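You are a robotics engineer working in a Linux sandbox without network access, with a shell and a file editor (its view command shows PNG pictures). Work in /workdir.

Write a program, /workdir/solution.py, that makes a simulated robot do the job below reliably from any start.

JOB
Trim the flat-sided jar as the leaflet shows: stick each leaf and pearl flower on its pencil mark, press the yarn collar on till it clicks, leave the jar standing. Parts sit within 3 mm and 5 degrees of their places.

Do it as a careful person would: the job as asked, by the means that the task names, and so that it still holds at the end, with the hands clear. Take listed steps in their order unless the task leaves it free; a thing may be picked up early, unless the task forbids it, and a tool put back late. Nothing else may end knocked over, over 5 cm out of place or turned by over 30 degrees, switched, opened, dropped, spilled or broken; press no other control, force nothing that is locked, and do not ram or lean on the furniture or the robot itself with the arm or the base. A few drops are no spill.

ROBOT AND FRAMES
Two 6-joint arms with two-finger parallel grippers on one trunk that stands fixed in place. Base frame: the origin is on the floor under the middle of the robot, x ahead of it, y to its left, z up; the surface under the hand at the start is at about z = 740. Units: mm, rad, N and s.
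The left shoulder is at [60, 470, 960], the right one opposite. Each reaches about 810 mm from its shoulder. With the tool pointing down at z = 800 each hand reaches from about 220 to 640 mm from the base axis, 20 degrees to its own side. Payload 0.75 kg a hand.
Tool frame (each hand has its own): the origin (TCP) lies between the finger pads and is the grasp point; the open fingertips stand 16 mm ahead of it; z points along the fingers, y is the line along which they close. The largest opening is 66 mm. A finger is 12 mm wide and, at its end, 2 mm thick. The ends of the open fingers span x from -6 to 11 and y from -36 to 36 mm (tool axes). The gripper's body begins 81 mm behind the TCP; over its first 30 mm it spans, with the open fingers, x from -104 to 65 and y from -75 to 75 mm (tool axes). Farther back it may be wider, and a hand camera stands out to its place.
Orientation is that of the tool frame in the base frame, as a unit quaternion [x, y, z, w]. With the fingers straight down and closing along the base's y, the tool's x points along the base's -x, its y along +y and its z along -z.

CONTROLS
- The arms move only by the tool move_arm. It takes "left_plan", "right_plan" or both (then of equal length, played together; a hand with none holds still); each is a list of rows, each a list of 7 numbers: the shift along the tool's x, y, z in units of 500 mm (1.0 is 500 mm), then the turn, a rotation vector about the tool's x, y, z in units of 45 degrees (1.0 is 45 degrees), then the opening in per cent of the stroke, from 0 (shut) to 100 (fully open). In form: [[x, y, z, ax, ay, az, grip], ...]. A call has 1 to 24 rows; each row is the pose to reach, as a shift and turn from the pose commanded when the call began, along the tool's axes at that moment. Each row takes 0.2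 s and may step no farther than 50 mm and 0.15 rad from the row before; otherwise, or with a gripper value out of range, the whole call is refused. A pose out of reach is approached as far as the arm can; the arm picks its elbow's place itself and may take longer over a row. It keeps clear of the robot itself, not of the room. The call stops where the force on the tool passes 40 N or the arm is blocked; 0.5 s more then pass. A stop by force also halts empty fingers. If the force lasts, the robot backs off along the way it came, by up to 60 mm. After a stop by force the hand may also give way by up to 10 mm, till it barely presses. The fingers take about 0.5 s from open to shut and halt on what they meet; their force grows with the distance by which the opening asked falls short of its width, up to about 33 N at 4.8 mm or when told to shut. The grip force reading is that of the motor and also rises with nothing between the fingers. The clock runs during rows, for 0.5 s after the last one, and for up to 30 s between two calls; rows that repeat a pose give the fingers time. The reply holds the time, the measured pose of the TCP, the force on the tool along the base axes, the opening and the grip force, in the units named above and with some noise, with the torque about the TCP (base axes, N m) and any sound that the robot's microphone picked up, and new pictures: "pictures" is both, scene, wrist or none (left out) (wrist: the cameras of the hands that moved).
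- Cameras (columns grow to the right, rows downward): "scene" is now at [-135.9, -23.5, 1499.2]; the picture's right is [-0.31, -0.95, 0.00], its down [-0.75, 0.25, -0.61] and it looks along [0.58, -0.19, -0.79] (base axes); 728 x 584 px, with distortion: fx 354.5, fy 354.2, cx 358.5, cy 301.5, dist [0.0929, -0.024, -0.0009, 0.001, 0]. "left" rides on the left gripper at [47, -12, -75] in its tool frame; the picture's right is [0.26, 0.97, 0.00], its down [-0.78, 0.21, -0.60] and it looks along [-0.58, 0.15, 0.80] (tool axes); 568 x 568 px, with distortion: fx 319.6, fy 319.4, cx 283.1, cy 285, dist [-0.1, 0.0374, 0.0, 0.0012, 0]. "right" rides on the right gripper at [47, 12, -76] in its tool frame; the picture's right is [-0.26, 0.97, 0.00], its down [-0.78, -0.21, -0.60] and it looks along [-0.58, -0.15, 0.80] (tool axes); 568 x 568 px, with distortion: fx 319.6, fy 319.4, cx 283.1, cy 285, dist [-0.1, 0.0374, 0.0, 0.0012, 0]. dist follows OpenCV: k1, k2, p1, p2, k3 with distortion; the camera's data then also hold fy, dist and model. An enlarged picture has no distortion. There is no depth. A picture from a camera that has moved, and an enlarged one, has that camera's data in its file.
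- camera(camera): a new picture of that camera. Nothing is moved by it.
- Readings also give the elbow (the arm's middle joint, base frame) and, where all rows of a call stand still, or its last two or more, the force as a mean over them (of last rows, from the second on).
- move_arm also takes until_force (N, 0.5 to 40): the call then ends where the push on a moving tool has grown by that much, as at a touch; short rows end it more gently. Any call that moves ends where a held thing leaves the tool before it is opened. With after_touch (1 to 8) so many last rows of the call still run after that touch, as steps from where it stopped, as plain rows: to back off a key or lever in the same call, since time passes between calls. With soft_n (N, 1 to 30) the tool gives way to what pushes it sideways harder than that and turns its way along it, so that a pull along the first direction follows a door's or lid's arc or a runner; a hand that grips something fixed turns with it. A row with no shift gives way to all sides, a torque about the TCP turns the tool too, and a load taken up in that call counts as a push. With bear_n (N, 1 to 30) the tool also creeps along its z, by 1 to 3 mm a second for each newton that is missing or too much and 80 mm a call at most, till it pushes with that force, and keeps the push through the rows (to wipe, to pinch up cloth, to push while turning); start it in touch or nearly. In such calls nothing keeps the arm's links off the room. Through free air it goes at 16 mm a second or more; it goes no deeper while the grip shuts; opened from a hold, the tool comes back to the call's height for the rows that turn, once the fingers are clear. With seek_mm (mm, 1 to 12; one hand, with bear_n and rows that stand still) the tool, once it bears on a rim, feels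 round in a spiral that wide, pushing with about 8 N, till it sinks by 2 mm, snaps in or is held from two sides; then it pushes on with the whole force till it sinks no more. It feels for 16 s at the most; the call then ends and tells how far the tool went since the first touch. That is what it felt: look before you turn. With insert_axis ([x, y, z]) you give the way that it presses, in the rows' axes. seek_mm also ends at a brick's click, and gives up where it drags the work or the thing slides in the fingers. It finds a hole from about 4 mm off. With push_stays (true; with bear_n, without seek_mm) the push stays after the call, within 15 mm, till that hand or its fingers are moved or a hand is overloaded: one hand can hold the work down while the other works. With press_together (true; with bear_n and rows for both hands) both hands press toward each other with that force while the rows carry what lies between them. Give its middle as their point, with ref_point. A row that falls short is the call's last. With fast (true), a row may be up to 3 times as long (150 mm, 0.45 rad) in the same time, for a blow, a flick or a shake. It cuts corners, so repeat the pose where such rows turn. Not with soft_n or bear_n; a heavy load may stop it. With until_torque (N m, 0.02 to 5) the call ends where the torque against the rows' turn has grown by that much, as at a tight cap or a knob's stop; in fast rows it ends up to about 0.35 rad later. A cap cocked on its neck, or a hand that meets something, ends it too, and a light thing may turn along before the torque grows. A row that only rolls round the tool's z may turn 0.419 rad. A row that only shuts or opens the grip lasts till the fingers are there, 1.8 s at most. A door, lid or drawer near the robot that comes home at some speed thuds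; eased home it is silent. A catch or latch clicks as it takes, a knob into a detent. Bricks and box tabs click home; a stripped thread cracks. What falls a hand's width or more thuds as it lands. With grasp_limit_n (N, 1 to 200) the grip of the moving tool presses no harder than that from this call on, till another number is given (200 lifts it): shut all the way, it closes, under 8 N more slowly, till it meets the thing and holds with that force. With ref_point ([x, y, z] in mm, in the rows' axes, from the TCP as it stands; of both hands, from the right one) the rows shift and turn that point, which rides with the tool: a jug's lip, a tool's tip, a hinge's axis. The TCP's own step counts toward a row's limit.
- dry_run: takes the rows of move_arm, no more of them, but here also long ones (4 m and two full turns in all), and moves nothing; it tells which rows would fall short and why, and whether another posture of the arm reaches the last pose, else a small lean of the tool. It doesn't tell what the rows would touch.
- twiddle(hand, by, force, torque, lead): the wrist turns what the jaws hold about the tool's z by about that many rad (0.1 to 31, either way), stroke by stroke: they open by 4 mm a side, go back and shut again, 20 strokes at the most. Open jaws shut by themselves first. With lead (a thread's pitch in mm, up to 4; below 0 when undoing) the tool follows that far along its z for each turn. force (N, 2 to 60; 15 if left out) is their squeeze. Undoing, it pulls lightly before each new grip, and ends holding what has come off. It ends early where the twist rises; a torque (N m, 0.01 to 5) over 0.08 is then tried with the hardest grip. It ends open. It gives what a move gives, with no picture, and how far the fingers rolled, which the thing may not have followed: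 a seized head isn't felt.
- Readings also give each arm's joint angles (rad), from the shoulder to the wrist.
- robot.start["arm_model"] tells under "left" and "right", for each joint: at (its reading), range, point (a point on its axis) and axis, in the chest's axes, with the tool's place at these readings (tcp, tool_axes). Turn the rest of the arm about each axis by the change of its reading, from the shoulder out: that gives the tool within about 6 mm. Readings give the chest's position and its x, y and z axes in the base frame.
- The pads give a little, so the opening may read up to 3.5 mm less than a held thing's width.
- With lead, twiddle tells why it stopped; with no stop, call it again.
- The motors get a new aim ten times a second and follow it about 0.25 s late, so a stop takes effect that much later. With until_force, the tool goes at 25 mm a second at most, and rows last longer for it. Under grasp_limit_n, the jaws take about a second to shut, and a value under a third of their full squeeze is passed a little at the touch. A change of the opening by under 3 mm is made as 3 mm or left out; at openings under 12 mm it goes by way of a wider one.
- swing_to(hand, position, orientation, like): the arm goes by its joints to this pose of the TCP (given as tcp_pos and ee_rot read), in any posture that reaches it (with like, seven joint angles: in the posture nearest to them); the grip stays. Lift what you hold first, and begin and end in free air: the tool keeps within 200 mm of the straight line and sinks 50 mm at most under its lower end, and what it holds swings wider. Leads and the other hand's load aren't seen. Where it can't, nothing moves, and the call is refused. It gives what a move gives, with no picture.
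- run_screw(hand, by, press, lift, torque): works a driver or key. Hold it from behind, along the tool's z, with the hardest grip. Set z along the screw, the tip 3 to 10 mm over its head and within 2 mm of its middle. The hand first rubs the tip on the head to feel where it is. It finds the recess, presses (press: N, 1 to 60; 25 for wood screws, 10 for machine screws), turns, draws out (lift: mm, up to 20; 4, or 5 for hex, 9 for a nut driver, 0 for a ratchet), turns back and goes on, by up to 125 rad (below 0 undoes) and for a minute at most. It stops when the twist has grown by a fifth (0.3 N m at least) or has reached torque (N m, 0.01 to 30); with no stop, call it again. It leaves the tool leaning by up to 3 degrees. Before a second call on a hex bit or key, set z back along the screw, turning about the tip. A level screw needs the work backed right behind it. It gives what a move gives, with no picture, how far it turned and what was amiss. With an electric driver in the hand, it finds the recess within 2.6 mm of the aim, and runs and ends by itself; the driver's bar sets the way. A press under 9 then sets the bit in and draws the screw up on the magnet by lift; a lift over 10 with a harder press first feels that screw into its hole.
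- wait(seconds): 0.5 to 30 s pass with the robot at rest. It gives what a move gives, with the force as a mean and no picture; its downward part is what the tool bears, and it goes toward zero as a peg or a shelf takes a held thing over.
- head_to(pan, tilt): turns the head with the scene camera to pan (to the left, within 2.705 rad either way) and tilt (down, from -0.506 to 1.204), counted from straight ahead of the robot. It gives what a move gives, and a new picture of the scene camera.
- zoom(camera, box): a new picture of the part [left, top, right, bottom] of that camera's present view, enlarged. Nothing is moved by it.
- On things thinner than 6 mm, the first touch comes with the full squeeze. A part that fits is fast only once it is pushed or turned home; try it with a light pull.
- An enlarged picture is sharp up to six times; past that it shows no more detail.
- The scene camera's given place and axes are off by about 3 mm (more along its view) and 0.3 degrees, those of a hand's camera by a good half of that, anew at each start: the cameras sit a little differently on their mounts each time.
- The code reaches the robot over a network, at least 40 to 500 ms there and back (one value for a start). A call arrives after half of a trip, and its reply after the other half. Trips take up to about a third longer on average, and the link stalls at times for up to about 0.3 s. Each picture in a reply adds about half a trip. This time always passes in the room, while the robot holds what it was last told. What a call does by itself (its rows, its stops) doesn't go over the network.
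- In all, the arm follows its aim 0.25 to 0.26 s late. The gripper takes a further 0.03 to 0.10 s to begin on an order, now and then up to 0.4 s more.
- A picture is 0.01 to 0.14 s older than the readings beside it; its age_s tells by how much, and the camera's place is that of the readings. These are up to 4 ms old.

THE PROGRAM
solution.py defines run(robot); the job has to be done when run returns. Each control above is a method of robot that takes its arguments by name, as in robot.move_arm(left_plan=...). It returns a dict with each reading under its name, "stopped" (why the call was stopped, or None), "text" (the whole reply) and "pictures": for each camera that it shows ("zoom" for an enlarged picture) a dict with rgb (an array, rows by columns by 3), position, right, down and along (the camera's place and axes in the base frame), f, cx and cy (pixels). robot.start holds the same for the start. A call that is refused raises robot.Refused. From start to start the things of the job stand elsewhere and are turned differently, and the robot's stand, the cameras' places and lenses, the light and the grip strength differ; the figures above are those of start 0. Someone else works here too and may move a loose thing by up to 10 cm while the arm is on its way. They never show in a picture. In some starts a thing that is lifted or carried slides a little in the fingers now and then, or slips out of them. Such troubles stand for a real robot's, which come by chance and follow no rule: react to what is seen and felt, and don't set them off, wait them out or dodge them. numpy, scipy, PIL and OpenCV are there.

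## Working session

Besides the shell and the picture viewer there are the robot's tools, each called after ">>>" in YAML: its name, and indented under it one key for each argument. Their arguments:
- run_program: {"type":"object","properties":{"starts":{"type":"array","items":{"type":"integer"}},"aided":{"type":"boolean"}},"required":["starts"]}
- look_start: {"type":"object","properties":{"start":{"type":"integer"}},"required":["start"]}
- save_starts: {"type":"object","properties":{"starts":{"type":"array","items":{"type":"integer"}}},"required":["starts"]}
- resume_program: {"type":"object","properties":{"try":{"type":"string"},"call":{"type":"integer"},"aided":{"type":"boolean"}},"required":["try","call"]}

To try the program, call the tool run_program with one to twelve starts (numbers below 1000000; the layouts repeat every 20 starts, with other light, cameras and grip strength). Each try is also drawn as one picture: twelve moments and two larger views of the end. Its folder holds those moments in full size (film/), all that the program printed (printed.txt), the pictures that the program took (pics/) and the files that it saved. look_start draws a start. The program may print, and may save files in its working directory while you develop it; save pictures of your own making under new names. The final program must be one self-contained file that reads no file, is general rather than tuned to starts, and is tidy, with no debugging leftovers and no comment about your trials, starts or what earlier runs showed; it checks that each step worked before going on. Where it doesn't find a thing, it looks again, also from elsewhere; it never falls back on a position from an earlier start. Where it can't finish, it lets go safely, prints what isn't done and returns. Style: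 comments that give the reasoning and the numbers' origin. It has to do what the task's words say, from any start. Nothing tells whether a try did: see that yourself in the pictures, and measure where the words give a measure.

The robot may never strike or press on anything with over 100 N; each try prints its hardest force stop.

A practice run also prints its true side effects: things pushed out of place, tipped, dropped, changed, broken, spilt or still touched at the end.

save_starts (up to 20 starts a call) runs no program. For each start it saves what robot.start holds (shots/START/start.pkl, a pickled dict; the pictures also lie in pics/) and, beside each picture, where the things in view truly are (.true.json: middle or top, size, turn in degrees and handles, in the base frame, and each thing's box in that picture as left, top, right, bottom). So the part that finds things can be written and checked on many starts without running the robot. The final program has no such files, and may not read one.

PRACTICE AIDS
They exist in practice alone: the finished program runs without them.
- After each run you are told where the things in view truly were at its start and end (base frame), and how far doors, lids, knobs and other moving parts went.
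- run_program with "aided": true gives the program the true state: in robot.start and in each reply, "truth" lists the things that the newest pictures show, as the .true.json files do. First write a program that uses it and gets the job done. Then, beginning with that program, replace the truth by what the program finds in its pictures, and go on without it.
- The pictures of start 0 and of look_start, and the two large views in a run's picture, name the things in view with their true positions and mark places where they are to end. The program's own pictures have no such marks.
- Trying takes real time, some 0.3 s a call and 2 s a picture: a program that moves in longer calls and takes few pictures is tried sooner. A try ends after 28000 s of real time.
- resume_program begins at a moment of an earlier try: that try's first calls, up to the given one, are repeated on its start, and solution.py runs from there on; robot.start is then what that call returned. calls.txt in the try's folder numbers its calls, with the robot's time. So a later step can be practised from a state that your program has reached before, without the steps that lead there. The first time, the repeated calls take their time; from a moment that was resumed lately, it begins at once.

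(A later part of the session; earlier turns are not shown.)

```bash
cd /workdir && cat src/a_geom.py src/b_pic.py src/c_shapes.py
```

```text
from itertools import combinations

import cv2
import numpy as np
from scipy.ndimage import gaussian_filter1d
from scipy.optimize import least_squares
from scipy.spatial import ConvexHull
from scipy.spatial.transform import Rotation

TABLE = 740.0
LEVELS = TABLE + np.array([0, 18, 30, 50])
DOWN = np.diag([-1.0, 1.0, -1.0])


def skew(v):
    return np.array([[0, -v[2], v[1]], [v[2], 0, -v[0]], [-v[1], v[0], 0]])


def turn(w):
    return cv2.Rodrigues(np.asarray(w, float))[0]


def rotvec(R):
    return Rotation.from_matrix(R).as_rotvec()


def rot_x(deg):
    return turn([np.radians(deg), 0, 0])


def rot_y(deg):
    return turn([0, np.radians(deg), 0])


def rot_z(deg):
    return turn([0, 0, np.radians(deg)])


def pose(R=np.eye(3), p=(0, 0, 0)):
    T = np.eye(4)
    T[:3, :3], T[:3, 3] = R, p
    return T


def shift(x, y, z):
    return pose(p=(x, y, z))


def inv(T):
    return pose(T[:3, :3].T, -T[:3, :3].T @ T[:3, 3])


def apply(T, points):
    return np.asarray(points, float) @ T[:3, :3].T + T[:3, 3]


def gap(A, B):
    """Shift and rotation vector that lead from pose A to pose B, in base axes."""
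    return np.r_[B[:3, 3] - A[:3, 3], rotvec(B[:3, :3] @ A[:3, :3].T)]


def between(A, B, f):
    d = gap(A, B) * f
    return pose(turn(d[3:]) @ A[:3, :3], A[:3, 3] + d[:3])


def heading(T):
    """Direction of a frame's x axis seen from above, in degrees."""
    return np.degrees(np.arctan2(T[1, 0], T[0, 0]))


def wrap(deg, period=360):
    return (deg + period / 2) % period - period / 2


def norm(v):
    return float(np.linalg.norm(v))


class Picture:
    """A picture with its lens and the camera's pose in the base frame."""

    def __init__(self, data, cast=0.0):
        self.rgb = np.asarray(data['rgb'])
        self.f = np.array([data['f'], data.get('fy', data['f'])])
        self.c = np.array([data['cx'], data['cy']])
        self.dist = np.array(data.get('dist', np.zeros(5)), float)
        axes = np.array([data['right'], data['down'], data['along']]).T
        self.T = pose(Rotation.from_matrix(axes).as_matrix(), data['position'])
        self.size = np.array(self.rgb.shape[1::-1])
        self.clear = np.ones(self.rgb.shape[:2], np.float32)
        self.cast, self.blurred = cast, {}

    def pixels(self, points):
        """Pixels of points given in the camera's frame (OpenCV lens model)."""
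        x, y = np.moveaxis(points[..., :2] / np.maximum(points[..., 2:], 1), -1, 0)
        k1, k2, p1, p2, k3 = self.dist
        r = np.minimum(x * x + y * y, 3)
        g = 1 + r * (k1 + r * (k2 + r * k3))
        bent = [x * g + 2 * p1 * x * y + p2 * (r + 2 * x * x), y * g + p1 * (r + 2 * y * y) + 2 * p2 * x * y]
        return np.stack(bent, -1) * self.f + self.c

    def project(self, points):
        return self.pixels(apply(inv(self.T), points))

    def inside(self, uv, margin=2):
        return ((uv > margin) & (uv < self.size - 1 - margin)).all(-1)

    def shows(self, uv):
        return self.inside(uv, 0) & (sample(self.clear, uv) > 0.5)

    def hide(self, points):
        cv2.fillConvexPoly(self.clear, cv2.convexHull(self.project(points).astype(np.int32)), 0)

    def grain(self, point):
        """The size of a pixel at this point, in mm."""
        return norm(point - self.T[:3, 3]) / self.f[0]

    def tints(self, point, blur):
        """Blueness, greenness and lightness as logarithms, so that the light's strength drops out of differences."""
        key = round(2 * np.log2(max(blur / self.grain(point), 0.5)))
        if key not in self.blurred:
            r, g, b = cv2.split(np.log(self.rgb.astype(np.float32) + 8))
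            self.blurred[key] = cv2.GaussianBlur(cv2.merge([b - r - self.cast, 2 * g - r - b, (r + g + b) / 3]), (0, 0), 2 ** (key / 2))
        return self.blurred[key]

    def grey_cast(self):
        """The blueness that this camera and light give to grey things, such as the table and the leaflet."""
        r, _, b = np.log(self.rgb.reshape(-1, 3).T + 8.0)
        grey = (abs(b - r) < 0.3) & (r > np.median(r))
        return float(np.median((b - r)[grey])) if grey.any() else 0.0

    def box(self, points, margin):
        """The box to enlarge so that it holds the points; no smaller than the sixth up to which it is sharp."""
        points = np.reshape(points, (-1, 3))
        uv = self.project(points)
        half = np.ptp(uv, axis=0) / 2 + margin * self.f / norm(points.mean(0) - self.T[:3, 3])
        half = (self.size - 2) * np.clip((half / self.size).max(), 1 / 12, 1 / 2)
        middle = np.clip((uv.min(0) + uv.max(0)) / 2, half, self.size - 1 - half)
        return [int(b) for b in (*(middle - half), *(middle + half))]


def sample(image, uv):
    uv = uv.astype(np.float32)
    return cv2.remap(image, uv[..., 0], uv[..., 1], cv2.INTER_LINEAR, borderMode=cv2.BORDER_REPLICATE)


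def on_plane(C, rays):
    """Where rays (camera frame) meet the plane z = 0 of the frame C, in that frame."""
    back = inv(C)
    d = rays @ back[:3, :3].T
    return back[:3, 3] - d * (back[2, 3] / d[..., 2:])


FINGER_EDGES = [((0, -0.05, 16), (1, 0, 0), (0, 7.5), (0, -1, 0)),
                ((-1.06, -0.1, 16), (-0.357, 0.101, -1), (2, 22), (-1, -1, 0)),
                ((8.74, 2.11, 16), (0.205, 0.442, -1), (1.5, 10), (1, 0, 0))]


def finger_outline(picture, mount, opening):
    """Pixels on the fingertips' outline and its outward normals there."""
    rows = []
    for side in (-1, 1):
        for start, way, span, out in FINGER_EDGES:
            for t in np.linspace(*span, 8):
                p = np.add(start, np.multiply(way, t)) + [0, opening / 2, 0]
                rows.append(np.array([p, p + np.multiply(way, 0.1), p + np.multiply(out, 0.1)]) * [1, side, 1])
    uv, along, outward = np.moveaxis(picture.pixels(apply(inv(mount), np.array(rows))), 1, 0)
    normal = (along - uv)[:, ::-1] * [1, -1]
    normal /= np.linalg.norm(normal, axis=1)[:, None]
    return uv, normal * np.sign(((outward - uv) * normal).sum(1))[:, None]


def between_fingers(picture, mount, opening):
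    """A mask of the part of a hand's picture that its fingers leave free, with 0.4 mm to spare."""
    clear = np.ones(picture.rgb.shape[:2], np.uint8)
    (far, far_way), (near, near_way) = [np.array(edge[:2]) for edge in FINGER_EDGES[1:]]
    corners = np.array([far + [-0.7, -0.3, 0.4], near + [0.3, -2.5, 0.4], near + 22 * near_way + [0.4, -0.4, 0],
                        near + 70 * near_way, (0, 100, -50), (-25, 100, -50), far + 70 * far_way - [0.5, 0, 0]])
    for side in (-1, 1):
        points = apply(inv(mount), (corners + [0, opening / 2, 0]) * [1, side, 1])
        uv = points[:, :2] / np.maximum(points[:, 2:], 5) * picture.f + picture.c
        cv2.fillConvexPoly(clear, cv2.convexHull(uv.astype(np.int32)), 0)
    return clear.astype(np.float32)


def fit_mount(views, mount):
    """The camera's true pose on the gripper, from (picture, opening) views of the dark fingertips."""
    images = [cv2.GaussianBlur(np.log(p.rgb.astype(np.float32).sum(2) + 20), (0, 0), 0.8) for p, _ in views]
    spread = np.r_[2, 2, 6, 0.004, 0.004, 0.004]

    def moved(x):
        return mount @ pose(turn(x[3:]), x[:3])

    def darkness(x):
        total = 0
        for (picture, opening), image in zip(views, images):
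            uv, normal = finger_outline(picture, moved(x), opening)
            sides = sample(image, uv[:, None] + np.array([-4, 4])[:, None] * normal[:, None])
            total += np.clip(sides[:, 1] - sides[:, 0], 0, 0.4).mean()
        return total

    grid = [np.r_[a, b, c, 0, 0, 0] for a in np.arange(-4.5, 5, 1.5) for b in np.arange(-4.5, 5, 1.5)
            for c in np.arange(-12, 13, 3)]
    x = max(grid, key=darkness)
    for reach in (12, 6, 3):
        found = []
        for (picture, opening), image in zip(views, images):
            uv, normal = finger_outline(picture, moved(x), opening)
            t = np.arange(-reach - 1, reach + 1.01, 0.1)
            level = sample(np.exp(image), uv[:, None] + t[:, None] * normal[:, None])
            rise = level[:, 20:] - level[:, :-20]
            seen = (rise.max(1) > 0.15 * level[:, 0]) & picture.inside(uv, reach + 2)
            found.append((uv + t[rise.argmax(1) + 10, None] * normal, seen))

        def misses(x):
            out = []
            for (picture, opening), (edge, seen) in zip(views, found):
                uv, normal = finger_outline(picture, moved(x), opening)
                out.append(((edge - uv) * normal).sum(1)[seen])
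            return np.concatenate(out)

        x = least_squares(lambda x: np.r_[misses(x) / 0.5, x / spread], x, x_scale=spread, loss='soft_l1').x
    return moved(x), (abs(misses(x)) < 1).sum() / (48 * len(views))


BLUE, NAVY, PALE, WOOD, LINE = range(5)
MARKS = [pose(rot_z(angle), (u, v, 0)) for u, v, angle in [(-19.5, 80, 112), (0, 83, 90), (19.5, 80, 68), (-16.5, 44, 90),
                                                           (16.5, 44, 90), (-16.5, 19, 90), (16.5, 19, 90)]]
NECK = np.array([0, 122.0, -25])


def ring(radius, z, n=24):
    t = np.arange(n) * 2 * np.pi / n
    return np.c_[radius * np.cos(t), radius * np.sin(t), np.full(n, z)]


def rounded(half_x, half_y, radius, z):
    t = np.radians((np.arange(4)[:, None] * 90 + np.linspace(0, 90, 5)).ravel())
    corner = np.repeat([(1, 1), (-1, 1), (-1, -1), (1, -1)], 5, axis=0) * [half_x - radius, half_y - radius]
    return np.c_[corner + radius * np.c_[np.cos(t), np.sin(t)], np.full(20, z)]


def lens(half_length, half_width, z):
    """A leaf shape of two arcs, long along x."""
    r = (half_length ** 2 + half_width ** 2) / (2 * half_width)
    t = np.linspace(-1, 1, 13)[:-1] * np.arcsin(half_length / r)
    arc = np.c_[-r * np.sin(t), r * np.cos(t) - r + half_width, np.full(12, z)]
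    return np.vstack([arc, arc * [-1, -1, 1]])


def along(loop, n, kind, spread, on_face=False):
    """n edge points on a closed line that has the thing on its left: rows of point, direction, kind and error in mm."""
    sides = np.roll(loop, -1, 0) - loop
    lengths = np.linalg.norm(sides, axis=1) + 1e-9
    ends = np.cumsum(lengths)
    s = (np.arange(n) + 0.5) / n * ends[-1]
    i = np.searchsorted(ends, s)
    ways = sides[i] / lengths[i, None]
    return np.c_[loop[i] + ways * (s - ends[i] + lengths[i])[:, None], ways, np.tile([kind, spread, on_face], (n, 1))]


def flatten(points, eye):
    """The points as an eye sees them, in a picture whose axes turn the same way as x and y do from above."""
    z = eye - points.mean(0)
    x = np.cross([0.3, 0.5, 0.1], z)
    axes = np.array([x, np.cross(z, x), z])
    seen = (points - eye) @ (axes / np.linalg.norm(axes, axis=1)[:, None]).T
    return (-1000 * seen[:, :2] / seen[:, 2:]).astype(np.float32)


def silhouette(cloud, eye):
    return cloud[cv2.convexHull(flatten(cloud, eye), returnPoints=False)[:, 0]]


class Shape:
    """A convex thing: its points, the colour inside its outline, and the size in mm of a step in searching for it."""

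    def __init__(self, cloud, kind=None, cell=None, spread=None, period=180):
        self.cloud, self.kind, self.cell, self.spread, self.period = cloud, kind, cell, spread, period
        self.middle = (cloud.min(0) + cloud.max(0)) / 2
        self.radius = np.linalg.norm(cloud - self.middle, axis=1).max()
        self.planes = np.unique(ConvexHull(cloud).equations.round(4), axis=0)

    def distance(self, T, points):
        """How far points are at least from the thing when it is at T; below 0 inside it."""
        return (apply(inv(T), points) @ self.planes[:, :3].T + self.planes[:, 3]).max(-1)

    def posed(self, R, middle):
        return pose(R, middle) @ shift(*-self.middle)

    def turned_over(self, T):
        return T @ self.posed(rot_x(180), self.middle)

    def edges(self, eye):
        return along(silhouette(self.cloud, eye), 48, self.kind, self.spread)


class Leaf(Shape):
    def __init__(self):
        super().__init__(np.vstack([lens(13.9, 5.4, 4), lens(13.9, 5.4, 0.3)]), NAVY, 0.6, 0.25)

    def edges(self, eye):
        """The glossy wall mirrors what is around it, unless it is seen from the side."""
        face = self.cloud[:24] if eye[2] > 0 else self.cloud[24:]
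        return along(silhouette(face if abs(eye[2]) > 0.85 * norm(eye) else self.cloud, eye), 48, NAVY, self.spread)


class Collar(Shape):
    def __init__(self):
        super().__init__(np.vstack([ring(25.2, -7), ring(25.2, 7), ring(24, 8), ring(24, -8)]), BLUE, 1.0, 0.3, 30)

    def edges(self, eye):
        """The outline, and that of the hole as far as one can see through it."""
        rims = [ring(21.3, z * np.sign(eye[2])) for z in (6.5, -6.5)]
        found = [super().edges(eye)]
        for rim, other in (rims, rims[::-1]):
            rows = along(rim[::-1] if eye[2] > 0 else rim, 28, BLUE, 0.4)
            flat = flatten(np.vstack([other, rows[:, :3]]), eye)
            found.append(rows[[cv2.pointPolygonTest(flat[:24], tuple(p), False) > 0 for p in flat[24:].tolist()]])
        return np.vstack(found)


class Jar(Shape):
    UPRIGHT = pose(rot_x(-90), (0, 0, -25))

    def __init__(self):
        levels = [(0, 3), (3, 0), (59, 0), (106, 0), (112, 5)]
        super().__init__(apply(self.UPRIGHT, np.vstack([rounded(38 - i, 25 - i, 9.5 - i, v) for v, i in levels])),
                         BLUE, 1.6, 0.6)
        self.stuck = {}

    def edges(self, eye):
        """The outline, the near side of the border between blue and white, and the marks that are still bare."""
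        outline = along(silhouette(self.cloud, eye), 72, BLUE, self.spread)
        sight = eye - outline[:, :3]
        outline = outline[np.linalg.norm(np.cross(outline[:, 3:6], sight), axis=1) > 0.3 * np.linalg.norm(sight, axis=1)]
        outline[outline[:, 1] > 59, 6] = PALE
        found, borders = [outline], [rounded(38, 25, 9.5, 59.1)[::-1]]
        if eye[1] < 0:
            found, borders = [outline[outline[:, 1] > 2]], borders + [rounded(35, 22, 6.5, 0)]
        for loop in borders:
            border = along(apply(self.UPRIGHT, loop), 60, BLUE, 0.5)
            sight = eye - border[:, :3]
            outward = np.cross([0, 1, 0], border[:, 3:6]) * (1 if border[0, 1] > 1 else -1)
            found.append(border[(outward * sight).sum(1) > 0.2 * np.linalg.norm(sight, axis=1)])
        if eye[2] > 0.3 * norm(eye - self.middle):
            for k, (mark, part) in enumerate(zip(MARKS, PARTS)):
                if k in self.stuck:
                    found.append(along(silhouette(apply(self.stuck[k], part.cloud), eye), 24, part.kind, 0.4, True))
                else:
                    line = lens(12.6, 4.73, 0) if part is LEAF else ring(5.7, 0)
                    found.append(along(apply(mark, line), 24, LINE, 0.12, True))
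        return np.vstack(found)


LEAF = Leaf()
FLOWER = Shape(np.vstack([ring(7.6, 0), ring(7.6, 1), ring(6.6, 4), ring(4.5, 5.6)]), PALE, 0.6, 0.3, 72)
BOARD = Shape(np.vstack([rounded(100, 120, 8, z) for z in (0, 18)]), WOOD, 5.0, 1.0)
LEAFLET = Shape(np.array([(x, y, z) for y in (-210.0, 210) for x, z in ((0, 0), (143, 265), (145, 265))]), PALE, 4.0, 1.5)
COLLAR = Collar()
PARTS = [LEAF] * 3 + [FLOWER] * 4
POSTS = {part: Shape(np.vstack([rounded(half, 3.8, 1, z) for z in (0, -12)])) for part, half in ((LEAF, 9.5), (FLOWER, 3.8))}
JAR_NECK = Shape(apply(Jar.UPRIGHT, np.vstack([ring(21, v) for v in (110, 129)])))


def attitudes(shape, step):
    """Turns that cover the ways in which a fallen thing can lie, lean or stand, with headings `step` degrees apart."""
    if shape is LEAF:
        return [rot_z(h) @ rot_y(pitch) @ rot_x(roll) for pitch in (0, -25, 25, -55, 55) for roll in (0, 90, -45, 45)
                for h in range(0, 180, step)]
    tilts = (20, 40, 65, 90) + (115, 145) * (shape is FLOWER)
    return [np.eye(3), rot_x(180)] + [rot_z(h) @ rot_y(tilt) for tilt in tilts for h in range(0, 360, 2 * step)]


def standing(x, y, yaw):
    R = rot_z(yaw) @ rot_x(90)
    return pose(R, np.array([x, y, TABLE]) + 25 * R[:, 2])


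def lying(x, y, yaw):
    return pose(rot_z(yaw), (x, y, TABLE + 50))
```

```bash
cd /workdir && cat src/c_sight.py src/d_arm.py
```

```text
def ramp(x, low, high):
    return np.clip((x - low) / (high - low), 0, 1)


def likeness(kind, tints):
    blue, green, light = np.moveaxis(tints, -1, 0)
    if kind == BLUE:
        return ramp(blue, 0.1, 0.3)
    if kind == NAVY:
        return ramp(blue, 0.1, 0.35) * ramp(green - 0.25 * blue, 0.15, 0.0)
    if kind == WOOD:
        return ramp(blue, -0.2, -0.35) * ramp(green, 0.5, 0.3)
    return ramp(abs(blue), 0.4, 0.25) * ramp(green, -0.25, -0.12) * ramp(light, 3.9, 4.2)


def contrast(kind, inner, outer):
    """How strongly two sides differ where the inner one has the thing's colour. Shadows count less than hues."""
    return np.sqrt((inner - outer) ** 2 @ np.float32([1, 0.5, 0.4])) * likeness(kind, inner)


def edges_in(picture, shape, T):
    """A shape's edge points in the base frame, their outward normals across the line of sight, kinds and errors."""
    eye = picture.T[:3, 3]
    rows = shape.edges(apply(inv(T), eye))
    points = apply(T, rows[:, :3])
    normals = np.cross(rows[:, 3:6] @ T[:3, :3].T, eye - points)
    return points, normals / np.linalg.norm(normals, axis=1)[:, None], rows[:, 6], rows[:, 7], rows[:, 8] > 0


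def slide(picture, shape, guesses, reach):
    """Slides each guessed pose level over the picture by up to `reach`: a map for each of how well its edges fit."""
    middle = apply(guesses[0], shape.middle)
    plane = inv(picture.T) @ shift(*middle)
    cell, m = shape.cell, int(reach / shape.cell)
    outlines = []
    for T in guesses:
        points, normals, kinds, _, _ = edges_in(picture, shape, T)
        a, b = (on_plane(plane, apply(inv(picture.T), p))[:, :2] for p in (points, points + 0.1 * normals))
        ways = np.round(np.arctan2(*(b - a).T[::-1]) * 8 / np.pi) % 16
        outlines.append(np.round(np.c_[a / cell, ways, kinds]).astype(int)[kinds != LINE])
    n = m + min(max(abs(o[:, :2]).max() for o in outlines), 150) + 2
    X, Y = np.meshgrid(*[np.arange(-n, n + 1.0)] * 2)
    uv = picture.project(middle + np.dstack([X, Y, 0 * X]) * cell)
    flat, clear = sample(picture.tints(middle, 0.5 * cell), uv), picture.shows(uv).astype(np.float32)
    maps = {}
    for way, kind in {tuple(row) for o in outlines for row in o[:, 2:]}:
        step = 1.6 * np.array([np.cos(way * np.pi / 8), np.sin(way * np.pi / 8)])
        inner, outer = (sample(flat, np.dstack([X, Y]) + n + side * step) for side in (-1, 1))
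        strength = contrast(kind, inner, outer)
        maps[way, kind] = np.where(clear, strength / (strength + 0.3), 0.15)
    return np.array([sum(maps[way, kind][n + y - m:n + y + m + 1, n + x - m:n + x + m + 1]
                         for x, y, way, kind in o if max(abs(x), abs(y)) <= n - m) / len(o) + np.zeros((2 * m + 1,) * 2, np.float32)
                     for o in outlines])


def search(picture, shape, guesses, reach):
    """The best (score, pose) at each good place within `reach` of the guesses, the best place first."""
    scores, cell = slide(picture, shape, guesses, reach), shape.cell
    best, apart, m = scores.max(0), 2 * int(0.5 * shape.radius / cell) + 1, scores.shape[1] // 2
    peaks = np.argwhere((best == cv2.dilate(best, np.ones((apart, apart)))) & (best > 0.2))
    return sorted(((best[y, x], shift((x - m) * cell, (y - m) * cell, 0) @ guesses[scores[:, y, x].argmax()])
                   for y, x in peaks), key=lambda found: -found[0])


def measure(picture, shape, T, width):
    """Looks `width` mm to both sides of each edge point for the true edge, or pencil line, in the picture."""
    points, normals, kinds, spreads, face = edges_in(picture, shape, T)
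    offsets, found, visible = np.zeros(len(points)), np.zeros(len(points), bool), np.zeros(len(points), bool)
    for kind, fine in set(zip(kinds, face)):
        if fine and width > 4.5:
            continue
        rows = np.flatnonzero((kinds == kind) & (face == fine))
        side = max(0.7 if fine else 0.35 * width, 0.4, 1.5 * picture.grain(T[:3, 3]))
        t = np.linspace(-1, 1, 41) * (min(width, 2.5) if fine else width)
        uv = [picture.project(points[rows, None] + (t + s)[:, None] * normals[rows, None]) for s in (-side, 0, side)]
        inner, on, outer = (sample(picture.tints(T[:3, 3], 0.15 if kind == LINE else 0.4 * side), u) for u in uv)
        if kind == LINE:
            strength = np.minimum(inner, outer)[..., 2] - on[..., 2]
        else:
            strength = contrast(kind, inner, outer)
        shown = picture.shows(uv[0]) & picture.shows(uv[2])
        strength = gaussian_filter1d(strength * shown, 1.5, axis=1)
        j = (strength * (1 - 0.3 * (t / t[-1]) ** 2)).argmax(1)
        top = strength[np.arange(len(rows)), j, None]
        weights = np.maximum(strength - 0.6 * top, 0) * (abs(t - t[j, None]) < 1.2 * side) + 1e-9
        offsets[rows] = weights @ t / weights.sum(1)
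        visible[rows] = shown[:, 14:27].all(1)
        found[rows] = visible[rows] & (top[:, 0] > (0.05 if kind == LINE else 0.1)) & (j > 0) & (j < 40)
    return points, normals, kinds, spreads, face, offsets, found, visible


def facing(picture, T):
    """The cosine of the angle at which the camera sees the z side of a frame."""
    eye = apply(inv(T), picture.T[:3, 3])
    return eye[2] / norm(eye)


def petal_turn(picture, T):
    """By how many degrees a flower's pearls are turned from its x axis: they are lighter than the gaps between."""
    points = np.array([ring(r, 4, 60) for r in (3.5, 4.5, 5.5)])
    uv = picture.project(apply(T, points))
    light, shown = sample(picture.tints(T[:3, 3], 0.3), uv)[..., 2], picture.shows(uv)
    light = (light - gaussian_filter1d(light, 5, mode='wrap')) * shown
    wave = (light * np.exp(5j * np.arctan2(points[..., 1], points[..., 0]))).sum() / max(shown.sum(), 1)
    return np.degrees(np.angle(wave)) / 5, abs(wave)


def glitter(picture, T):
    """The fine pattern of light and dark on the face of a leaf, in steps of 0.3 mm."""
    x, y = np.meshgrid(np.arange(-9, 9.1, 0.3), np.arange(-3.3, 3.4, 0.3))
    light = sample(picture.tints(T[:3, 3], 0.2), picture.project(apply(T, np.dstack([x, y, 0 * x + 4]))))[..., 2]
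    return light - cv2.GaussianBlur(light, (0, 0), 5)


def alike(pattern, other):
    """The correlation of two such patterns, either end first and shifted by up to 0.9 mm."""
    return max(cv2.matchTemplate(pattern, np.ascontiguousarray(other[3:-3, 3:-3][::way, ::way]), cv2.TM_CCOEFF_NORMED).max()
               for way in (1, -1))


class Fit:
    """The pose near a guess at which a shape's edges lie on those in the pictures.

    `spread` says how far the guess may be off: a shift of the shape's middle and a turn about it, in base axes.
    """

    def __init__(self, pictures, shape, guess, spread, widths=(4, 2.5, 1.5, 1, 0.7)):
        self.shape, self.T = shape, guess
        spread, swell = np.r_[spread, 0.5 * shape.spread], 0.0
        for width in shape.cell * np.array(widths):
            points, normals, kinds, errors, face, offsets, found, visible = (
                np.concatenate(part) for part in zip(*[measure(p, shape, self.T, width) for p in pictures]))
            before, middle = self.T, apply(self.T, shape.middle)
            H = np.c_[normals, np.cross(points - middle, normals), kinds != LINE]
            gone = np.r_[gap(guess @ shift(*shape.middle), before @ shift(*shape.middle)), 0]
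            errors = np.maximum(errors, np.where(face, 0.35, 0.25) * (width - shape.cell))
            x = np.r_[np.zeros(6), swell]
            for scale in (6, 4, 3, 2, 2, 2):
                weights = found / errors ** 2 / (1 + ((offsets - H @ x) / (scale * errors)) ** 2) ** 2 / 3
                information, pull = H.T @ (weights[:, None] * H), H.T @ (weights * offsets)
                x = np.linalg.solve(information + np.diag(spread ** -2), pull - gone / spread ** 2)
            swell = x[6]
            self.T = shift(*x[:3]) @ about(before, middle, turn(x[3:6]))
        hits = found & (abs(offsets - H @ x) < 2 * errors + 0.1)
        self.share, self.face = (hits[rows].sum() / max(visible[rows].sum(), 20) for rows in (~face, face))
        self.face_shown = visible[face].sum() >= 20
        self.swell = swell
        loose = np.r_[50, 50, 50, 0.5, 0.5, 0.5, spread[6]] ** -2
        self.covariance = np.linalg.inv(information + np.diag(loose))[:6, :6]
        self.pearls = 1.0
        if shape in PARTS:
            ray = self.T[:3, 3] - pictures[-1].T[:3, 3]
            self.covariance[:3, :3] += np.outer(ray, ray) * 0.05 ** 2
        if shape is FLOWER and facing(pictures[-1], self.T) > 0.3:
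            angle, self.pearls = petal_turn(pictures[-1], self.T)
            self.T = self.T @ pose(rot_z(angle))
            self.covariance[5] = self.covariance[:, 5] = 0
            self.covariance[5, 5] = 0.02 ** 2

    @property
    def good(self):
        if self.face_shown:
            return self.face > 0.55 and self.share > 0.45
        return self.share > 0.7 and self.pearls > 0.015


def about(T, point, R):
    """The pose T turned by R about a point."""
    return shift(*point) @ pose(R) @ shift(*-point) @ T


def spun(T, shape, angles):
    return [about(T, apply(T, shape.middle), rot_z(angle)) for angle in angles]


def unsure(picture, shape, guesses):
    """More guesses, for a camera that may be rolled by 8 degrees and 15 mm nearer or farther than it is thought."""
    middle = apply(guesses[0], shape.middle)
    ray = (middle - picture.T[:3, 3]) / norm(middle - picture.T[:3, 3])
    return [shift(*ray * depth) @ about(T, middle, turn(ray * np.radians(roll)))
            for T in guesses for depth in (0, -13, 13) for roll in (0, -4, 4, -8, 8)]


def scan(picture, shape, guesses, middle, half, tile):
    """Searches a rectangle tile by tile, since a thing's outline changes with the direction it is seen from."""
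    found = []
    xs, ys = (m + (np.arange(n) - (n - 1) / 2) * 2 * h / n
              for m, h in zip(middle, half) for n in [int(np.ceil(2 * h / tile))])
    for x in xs:
        for y in ys:
            there = [shift(*np.r_[(x, y) - apply(T, shape.middle)[:2], 0]) @ T for T in guesses]
            if picture.inside(picture.project(apply(there[0], shape.middle)), -tile / 2 / picture.grain(there[0][:3, 3])):
                found += search(picture, shape, there, 0.55 * tile)
    distinct = []
    for score, T in sorted(found, key=lambda found: -found[0]):
        if all(norm(apply(T, shape.middle) - apply(other, shape.middle)) > 0.7 * shape.radius for _, other in distinct):
            distinct.append((score, T))
    return distinct


def recognise(picture, shape, expected, spread, reach, others=()):
    """The fit of a shape that is within about `spread` (shift and turn) and at most `reach` of a pose; or None."""
    loose = 2 * spread + [2, 2, 0, 0, 0, 0.1]
    big = isinstance(shape, Jar)
    if big and reach < 25:
        fit = Fit([picture], shape, expected, loose)
        if fit.good:
            return fit
    angles = np.arange(-90, 90, 7.5)
    guesses = spun(expected, shape, [0] if shape is FLOWER else angles[abs(angles) < 8 + 170 * spread[5]])
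    if big and norm(spread[3:5]) > 0.025:
        guesses = unsure(picture, shape, [expected])
    found = [T for _, T in search(picture, shape, guesses, reach) if all(norm(gap(T, other)[:2]) > 7 for other in others)]
    for T in found[:3]:
        fit = Fit([picture], shape, T, loose, (6, 4, 2.5, 1.5, 1, 0.7) if big else (4, 2.5, 1.5, 1, 0.7))
        if fit.good:
            return fit
    return None


def crossing(sights, near):
    """Where lines of sight (picture, point on the line) cross, or `near` as far as they leave that open; and the
    widest miss."""
    lines = [(point, point - picture.T[:3, 3]) for picture, point in sights]
    lines = [(point, np.eye(3) - np.outer(way, way) / (way @ way)) for point, way in lines]
    middle = near + np.linalg.solve(sum(A for _, A in lines) + 0.002 * np.eye(3), sum(A @ (point - near) for point, A in lines))
    return middle, max(norm(A @ (middle - point)) for point, A in lines)


def fit_freely(pictures, shape, middle):
    """The pose of a thing that may be turned any way, from pictures that agree on its middle, and a mark for it: the
    share of its edges that fit. Slanted outlines tell little about a small thing's tilt, so it counts for much if
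    the steepest view shows it flat. Nearly all things touch one of the levels."""
    guesses = [shape.posed(R, middle) for R in attitudes(shape, 10)]
    order = np.argsort(-sum(slide(picture, shape, guesses, 2.5 * shape.cell).max((1, 2)) for picture in pictures))
    flat = [i for i in order if abs(guesses[i][2, 2]) > 0.999]
    above = Fit(pictures[:1], shape, guesses[flat[0]], [3, 3, 1, 1e-4, 1e-4, 0.3])
    bonus = 0.25 if above.share > 0.85 and abs(facing(pictures[0], above.T)) > 0.92 else 0.05
    options = []
    for guess, slack, bonus in [(above.T, 1e-4, bonus)] + [(guesses[i], 0.3, 0) for i in order[:3]]:
        fit = Fit(pictures, shape, guess, [3, 3, 3, slack, slack, 0.3])
        sink = min(LEVELS - apply(fit.T, shape.cloud)[:, 2].min(), key=abs)
        dbg('     option', fit.T[:3, 2], f'{sink:.1f} {fit.share:.2f} {above.share:.2f}')
        options.append((fit.share + bonus, shift(0, 0, sink) @ fit.T) if abs(sink) < 5 else (fit.share + bonus - 0.1, fit.T))
    return max(options, key=lambda option: option[0])


def mottling(picture, T):
    """How unevenly light the middle of a flower is."""
    points = apply(T, np.array([ring(r, 3, 30) for r in (1.5, 2.5, 3.5, 4.5)]))
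    return sample(picture.tints(T[:3, 3], 0.3), picture.project(points))[..., 2].std()


JOINTS = [0, 1, 3, 4, 5, 6]
LAG = np.array([[-4.5, -27, -12, -4, -6, -4], [4.5, -5, 4, 4, 4, 4]]) * 1e-3
RUN_IN = np.array([-12, -10, -15, -15, 10, -15]) * 1e-3
BODY = np.array([(-104, 15, -100), (-104, -15, -100), (0, 75, -60), (0, -75, -60), (65, 0, -85),
                 (45, 0, -200), (-45, 0, -200), (0, 45, -200), (0, -45, -200)])
DRIFT = np.array([-0.9, 0, 0])
GIVE = np.array([0, 1 / 265, 1 / 227, 0, 0, 0])


class Trouble(Exception):
    """A step didn't work out."""


class Rest:
    """A spell in which a thing lies still: the first idea of its middle's pose, and how unsure its x, y, z (mm) and
    heading (rad) are."""

    def __init__(self, prior, spread):
        self.prior, self.spread = prior, np.array(spread, float)


class Thing:
    def __init__(self, shape, T, spread):
        self.shape = shape
        self.put(T, spread)

    def put(self, T, spread):
        self.T, self.rest = T, Rest(T @ shift(*self.shape.middle), spread)

    @property
    def middle(self):
        return apply(self.T, self.shape.middle)


class Arm:
    def __init__(self, robot, name):
        self.robot, self.name = robot, name
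        start = robot.start
        model = start['arm_model'][name]
        chest = np.array([0, 0, start['chest position'][2]])
        self.zero = np.array(model['at'])[JOINTS]
        self.limits = np.array(model['range'])[JOINTS]
        self.axes = np.array(model['axis'])[JOINTS]
< truncated lines 297-333 >
....T @ e)
            q = q + step * min(1, 0.4 / max(abs(step).max(), 1e-9))
        return None

    def posture(self, T):
        """The joints for the pose T with the elbow up and the wrist bent down, or None."""
        d = T[:3, 3] - 200 * T[:3, 2] - self.points[1]
        reach = norm(d)
        if reach > 598:
            return None
        bend = np.arccos(reach / 606)
        mirror = self.axes[0, 2]
        q = np.array([mirror * np.arctan2(d[1], d[0]), 1.385 - bend - np.arcsin(d[2] / reach), 2 * bend + 0.195, 0, 0, 0])
        wrist = Rotation.from_matrix(self.fk(q)[0][:3, :3].T @ T[:3, :3])
        q[3:] = wrist.as_euler('ZYZ') * [mirror, 1, mirror]
        q = self.ik(T, q)
        if q is None or q[4] < 0.3 or (apply(self.fk(q)[0], BODY) < [196, np.inf, 836]).all(1).any():
            return None
        return q

    def agree(self, q, said):
        """The joints near q that put the tool at the pose that was read: it has more digits than they have."""
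        T, J = self.fk(q)
        weight = np.r_[10, 10, 10, 1500, 1500, 1500]
        return q + np.linalg.lstsq(np.vstack([J * weight[:, None], 1000 * np.eye(6)]),
                                   np.r_[gap(T, said) * weight, np.zeros(6)], rcond=None)[0]

    def read(self, reply):
        self.reply = reply
        said = pose(Rotation.from_quat(reply[self.name + '_ee_rot']).as_matrix(), reply[self.name + '_tcp_pos'])
        self.q = self.agree(np.array(reply[self.name + '_joint angles'])[JOINTS], said)
        self.opening = reply[self.name + '_grip_width']
        self.force = np.array(reply[self.name + '_ft_force'])
        self.heard += str(reply.get('heard') or '')

    @property
    def tool(self):
        return self.fk(self.q + self.offsets)[0]

    def camera_at(self, q):
        return self.fk(q + self.offsets)[0] @ self.mount @ pose(turn(self.tilt))

    def look(self, box=None):
        if box is None:
            picture = Picture(self.robot.camera(camera=self.name)['pictures'][self.name], self.cast)
        else:
            picture = Picture(self.robot.zoom(camera=self.name, box=box)['pictures']['zoom'], self.cast)
        self.q = picture.q = self.agree(self.q, picture.T @ inv(self.given_mount))
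        picture.T = self.camera_at(self.q)
        picture.clear = between_fingers(picture, self.mount, self.opening)
        return picture

    def look_at(self, points, margin):
        """An enlarged picture that holds the points with so many mm around them."""
        self.lens.T = self.camera_at(self.q)
        return self.look(self.lens.box(points, margin))

    def send(self, aims, **options):
        """Moves through joint aims. Rows count from the last command, so that is what is kept track of."""
        path = [self.aim]
        for aim in aims:
            step = gap(self.fk(path[-1])[0], self.fk(aim)[0])
            n = int(max(norm(step[:3]) / 45, norm(step[3:]) / 0.135)) + 1
            path += list(np.linspace(path[-1], aim, n + 1)[1:])
        for first in range(1, len(path), 24):
            back, rows = inv(self.fk(self.aim)[0]), []
            for self.aim in path[first:first + 24]:
                step = back @ self.fk(self.aim)[0]
                rows.append([*map(float, np.r_[step[:3, 3] / 500, rotvec(step[:3, :3]) / (np.pi / 4)]), self.grip])
            self.read(self.robot.move_arm(**{self.name + '_plan': rows}, **options))
            if self.reply['stopped'] or 'out of reach' in self.reply['text']:
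                self.aim, self.in_step = self.q + LAG.mean(0), False
                raise Trouble(f"the {self.name} arm fell short: {self.reply['stopped'] or 'out of reach'}")

    def solve(self, poses, q):
        qs = [q]
        for T in poses:
            q = self.ik(T, q)
            if q is None:
                return None
            qs.append(q)
        return np.array(qs)

    def postures(self, poses):
        """The joints for these poses, or None unless the tool can go through them without the wrist unwinding."""
        qs = []
        for T in poses:
            q = self.posture(T)
            if q is None or (abs(q[[3, 5]]) > 2.85).any() or (qs and abs(q - qs[-1]).max() > 1.3):
                return None
            qs.append(q)
        return np.array(qs)

    def bearing(self, q, force):
        """How far the aims must lie beyond q for the tool to push down with this force (below 0: to bear a load)."""
        return -force * self.fk(q)[1][2] / 1000 * GIVE

    def follow(self, qs, load=0.0):
        if qs is None:
            raise Trouble(f"the way leads out of the {self.name} arm's reach")
        lag, aims = np.clip(self.aim - self.q, *LAG), []
        for step, q in zip(np.diff(qs, axis=0), qs[1:]):
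            lag = np.where(step > 4e-4, LAG[1], np.where(step < -4e-4, LAG[0], lag))
            aims.append(q + lag + self.bearing(q, -load))
        self.send(aims)

    def move(self, T, step=20, load=0.0):
        """In a straight line to T."""
        start = self.tool
        d = gap(start, T)
        n = int(max(norm(d[:3]) / step, norm(d[3:]) / 0.09)) + 1
        self.follow(self.solve([between(start, T, (i + 1) / n) for i in range(n)], self.q), load)

    def travel(self, T, over):
        """Through free air to T: up to the height `over`, across and down. The wrist turns by its joints."""
        goal = self.posture(T)
        if goal is None:
            raise Trouble(f"a pose is out of the {self.name} arm's reach")
        a, b = self.tool[:3, 3], T[:3, 3]
        if norm(a[:2] - b[:2]) < 25 and norm(gap(self.tool, T)[3:]) < 0.6:
            over = 0
        corners = np.array([[*a, 0], [*a[:2], max(a[2], over), 0], [*b[:2], max(b[2], over), 1], [*b, 1]])
        qs = [self.q]
        for first, last in zip(corners, corners[1:]):
            n = int(np.ceil(max(norm((last - first)[:3]) / 35, (last - first)[3] * abs(goal - self.q).max() / 0.1)))
            for point in np.linspace(first, last, n + 1)[1:]:
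                seed = self.q + (goal - self.q) * point[3]
                q = self.ik(pose(self.fk(seed + self.offsets)[0][:3, :3], point[:3]), seed)
                qs.append(seed if q is None else q)
        self.parked = False
        self.follow(np.array(qs))
        if not self.in_step:
            self.swing(T)

    def settle(self, T):
        """Moves to T in a straight line, then aims off by what the joints miss it by; tells how far off it ends."""
        self.move(raised(T, 2.5), step=12)
        goal = self.ik(T, self.q)
        for attempt in range(5):
            miss = norm(gap(T, self.tool)[:3])
            dbg('  settle', gap(T, self.tool)[:3], self.force)
            if goal is None or miss < 2.2 + 0.4 * attempt or norm(self.force) > 14:
                break
            self.send([self.aim + goal - self.q] * 2)
        return norm(gap(T, self.tool)[:3])

    def approach(self, T, within=1.0):
        """Comes down on T so that every joint arrives from the same side, again while the readings miss it.
        Gives the pose that the tool has come to, and whether it rests on something short of T."""
        q = self.ik(shift(*-DRIFT) @ T, self.q)
        if q is None:
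            raise Trouble(f"a pose is out of the {self.name} arm's reach")
        J = self.fk(q + self.offsets)[1]
        up = np.linalg.solve(J, [0, 0, 7, 0, 0, 0])
        for attempt in range(4):
            aim = q + self.bias
            before = aim + 2 * up + RUN_IN - 0.7 * (LAG[1] - LAG[0]) * (RUN_IN < 0)
            lift = [self.aim + 2 * up] if self.tool[2, 3] < T[2, 3] + 8 else [(self.aim + before) / 2]
            self.send(lift + [before, before, aim + 2 * up + RUN_IN / 2, aim + 2 * up, aim + up, aim + up / 3, aim])
            reached = shift(*DRIFT) @ self.tool
            miss = gap(T, reached)
            dbg('   approach', miss[:3], np.degrees(miss[3:]), np.round(self.bias * 1e3, 1), self.force)
            blocked = miss[2] > 1.8 and self.force[2] > 6
            if not blocked:
                self.bias -= 0.4 * np.linalg.solve(J, np.clip(miss, -2.5, 2.5) * [1, 1, 1, 0, 0, 1])
            if max(norm(miss[:2]), abs(miss[2])) < within * (1 + 0.2 * attempt) or (blocked and attempt):
                break
        return reached, blocked

    def push(self, force, ramp=8):
        """Presses straight down from where the tool rests, harder over so many rows, holds that for a second and
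        eases off again. Tells how hard it pressed, and where the tool was then."""
        aim, more = self.aim.copy(), self.bearing(self.q, force)
        self.send([aim + more * min(row / ramp, 1) for row in range(1, ramp + 4)])
        pressed, T = self.force[2], self.tool
        self.send([aim + more / 2, aim])
        return pressed, T

    def swing(self, T):
        q = self.posture(T)
        T = self.fk(q)[0]
        self.read(self.robot.swing_to(hand=self.name, position=T[:3, 3].tolist(),
                                      orientation=Rotation.from_matrix(T[:3, :3]).as_quat().tolist(),
                                      like=np.insert(q, 2, 0).tolist()))
        self.aim, self.in_step = q, True

    def jaws(self, opening, force=200):
        self.grip = float(np.clip(opening / 0.655, 0, 100))
        self.send([self.aim] * 2, grasp_limit_n=force)

    def outward(self, point):
        """The direction from the shoulder to the point, in degrees."""
        return np.degrees(np.arctan2(*(point - self.points[1])[1::-1]))

    def view(self, point, distance, lean, side=0, roll=0):
        """The tool's pose from which the camera sees the point just over the fingertips."""
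        R = rot_z(self.outward(point) + side) @ rot_y(-lean) @ rot_z(roll) @ DOWN
        return pose(R, point - R @ [47 - 0.25 * distance, 0, distance - 75])

    def park(self):
        if not self.parked:
            self.travel(pose(DOWN, [300, np.sign(self.points[1, 1]) * 470, 1000]), 930)
            self.parked = True

    def find_mount(self):
        views = []
        for opening in (20, 66):
            self.jaws(opening)
            views.append((self.look([134, 70, 434, 370]), self.opening))
        mount, share = fit_mount(views, self.given_mount)
        dbg('mount', (inv(self.given_mount) @ mount)[:3, 3], share)
        if share > 0.6:
            self.mount = mount
        return share > 0.6

    def landmark(self, rest):
        x = self.rests[rest]
        return pose(turn([0, 0, x[3]]) @ rest.prior[:3, :3], rest.prior[:3, 3] + x[:3])

    def sensitivity(self, rest, q, point):
        """How a sight of a landmark at this point changes with all the unknowns, and the covariance of the play."""
        tool, J = self.fk(q + self.offsets)
        camera = self.camera_at(q)
        H = np.zeros((6, 9 + 4 * len(self.rests)))
        H[:, :6] = np.vstack([J[:3] - skew(point - tool[:3, 3]) @ J[3:], J[3:]])
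        H[:, 6:9] = np.vstack([-skew(point - camera[:3, 3]) @ camera[:3, :3], camera[:3, :3]])
        H[[0, 1, 2, 5], 9 + 4 * list(self.rests).index(rest) + np.arange(4)] = -1
        return H, H[:, :6] @ H[:, :6].T * 1e-6 + np.diag([0.04] * 3 + [1e-6] * 3)

    def calibrate(self):
        spread = np.concatenate([[0.03] * 6, [0.006] * 3, *[rest.spread for rest in self.rests]])
        for first in (True, False, False):
            x = np.concatenate([self.offsets, self.tilt, *self.rests.values()])
            rows, misses = [np.diag(1 / spread)], [x / spread]
            for rest, q, relative, covariance in self.sights:
                seen = self.camera_at(q) @ relative
                H, play = self.sensitivity(rest, q, seen[:3, 3])
                whiten = np.linalg.inv(np.linalg.cholesky(covariance + play))
                miss = whiten @ gap(self.landmark(rest), seen)
                trust = 1 if first else 1 / np.sqrt(1 + miss @ miss / 30)
                rows.append(trust * whiten @ H)
                misses.append(trust * miss)
            A = np.vstack(rows)
            self.covariance = np.linalg.inv(A.T @ A)
            x = x - self.covariance @ A.T @ np.concatenate(misses)
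            self.offsets, self.tilt = x[:6], x[6:9]
            self.rests = dict(zip(self.rests, x[9:].reshape(-1, 4)))

    def expect(self, thing, q):
        """The pose of the thing's middle as it should be met in the posture q, and the covariance of that."""
        if thing.rest not in self.rests:
            self.rests[thing.rest] = np.zeros(4)
            self.calibrate()
        middle = self.landmark(thing.rest)
        H, play = self.sensitivity(thing.rest, q, middle[:3, 3])
        return middle, H @ self.covariance @ H.T + play

    def doubt(self, thing, T):
        """By about how many mm the tool would miss the thing when sent to T."""
        q = self.posture(T)
        return np.sqrt(np.trace(self.expect(thing, self.q if q is None else q)[1][:3, :3]))

    def see(self, thing, picture=None, others=()):
        """Looks for the thing near where it should be; if it is there, its pose and the calibration are brought up
        to date."""
        shape, centre = thing.shape, shift(*thing.shape.middle)
        middle, doubt = self.expect(thing, self.q)
        spread = np.sqrt(np.diag(doubt))
        expected, reach = middle @ inv(centre), min(3 * norm(spread[:3]) + 6, 50)
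        picture = picture or self.look_at(apply(expected, shape.cloud), 0.6 * reach)
        fit = recognise(picture, shape, expected, spread, reach, others)
        if fit is None:
            dbg('  see', shape.kind, 'NOT FOUND', self.robot.n, expected[:3, 3], spread[:3])
            return None
        miss = gap(middle, fit.T @ centre)
        surprise = miss @ np.linalg.solve(doubt + fit.covariance, miss)
        dbg('  see', shape.kind, self.robot.n, 'miss', miss * [1, 1, 1, 57, 57, 57], 'sd', spread[:3], f'chi {surprise:.0f} share {fit.share:.2f} face {fit.face:.2f} swell {fit.swell:.2f} pearls {fit.pearls:.2f}')
        if norm(miss[3:5]) > 0.07 + 4 * norm(spread[3:5]):
            return None
        if surprise > 35:
            moved = shift(*miss[:2], 0) @ about(expected, middle[:3, 3], turn([0, 0, miss[5]]))
            thing.put(moved, (15, 15, thing.rest.spread[2], 0.3))
            self.expect(thing, self.q)
        self.sights.append((thing.rest, picture.q, inv(picture.T) @ fit.T @ centre, fit.covariance))
        self.locate(thing)
        picture.T = self.camera_at(picture.q)
        return fit

    def locate(self, thing):
        """Brings the calibration up to date, and the thing's pose. The newest sight, which must be of this thing,
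        also tells of the play that the arm has in its present posture."""
        self.calibrate()
        _, q, relative, covariance = self.sights[-1]
        middle = self.landmark(thing.rest)
        play = self.sensitivity(thing.rest, q, middle[:3, 3])[1]
        local = play @ np.linalg.solve(play + covariance, gap(middle, self.camera_at(q) @ relative))
        thing.T = pose(turn([0, 0, local[5]]) @ middle[:3, :3], middle[:3, 3] + local[:3]) @ shift(*-thing.shape.middle)
```

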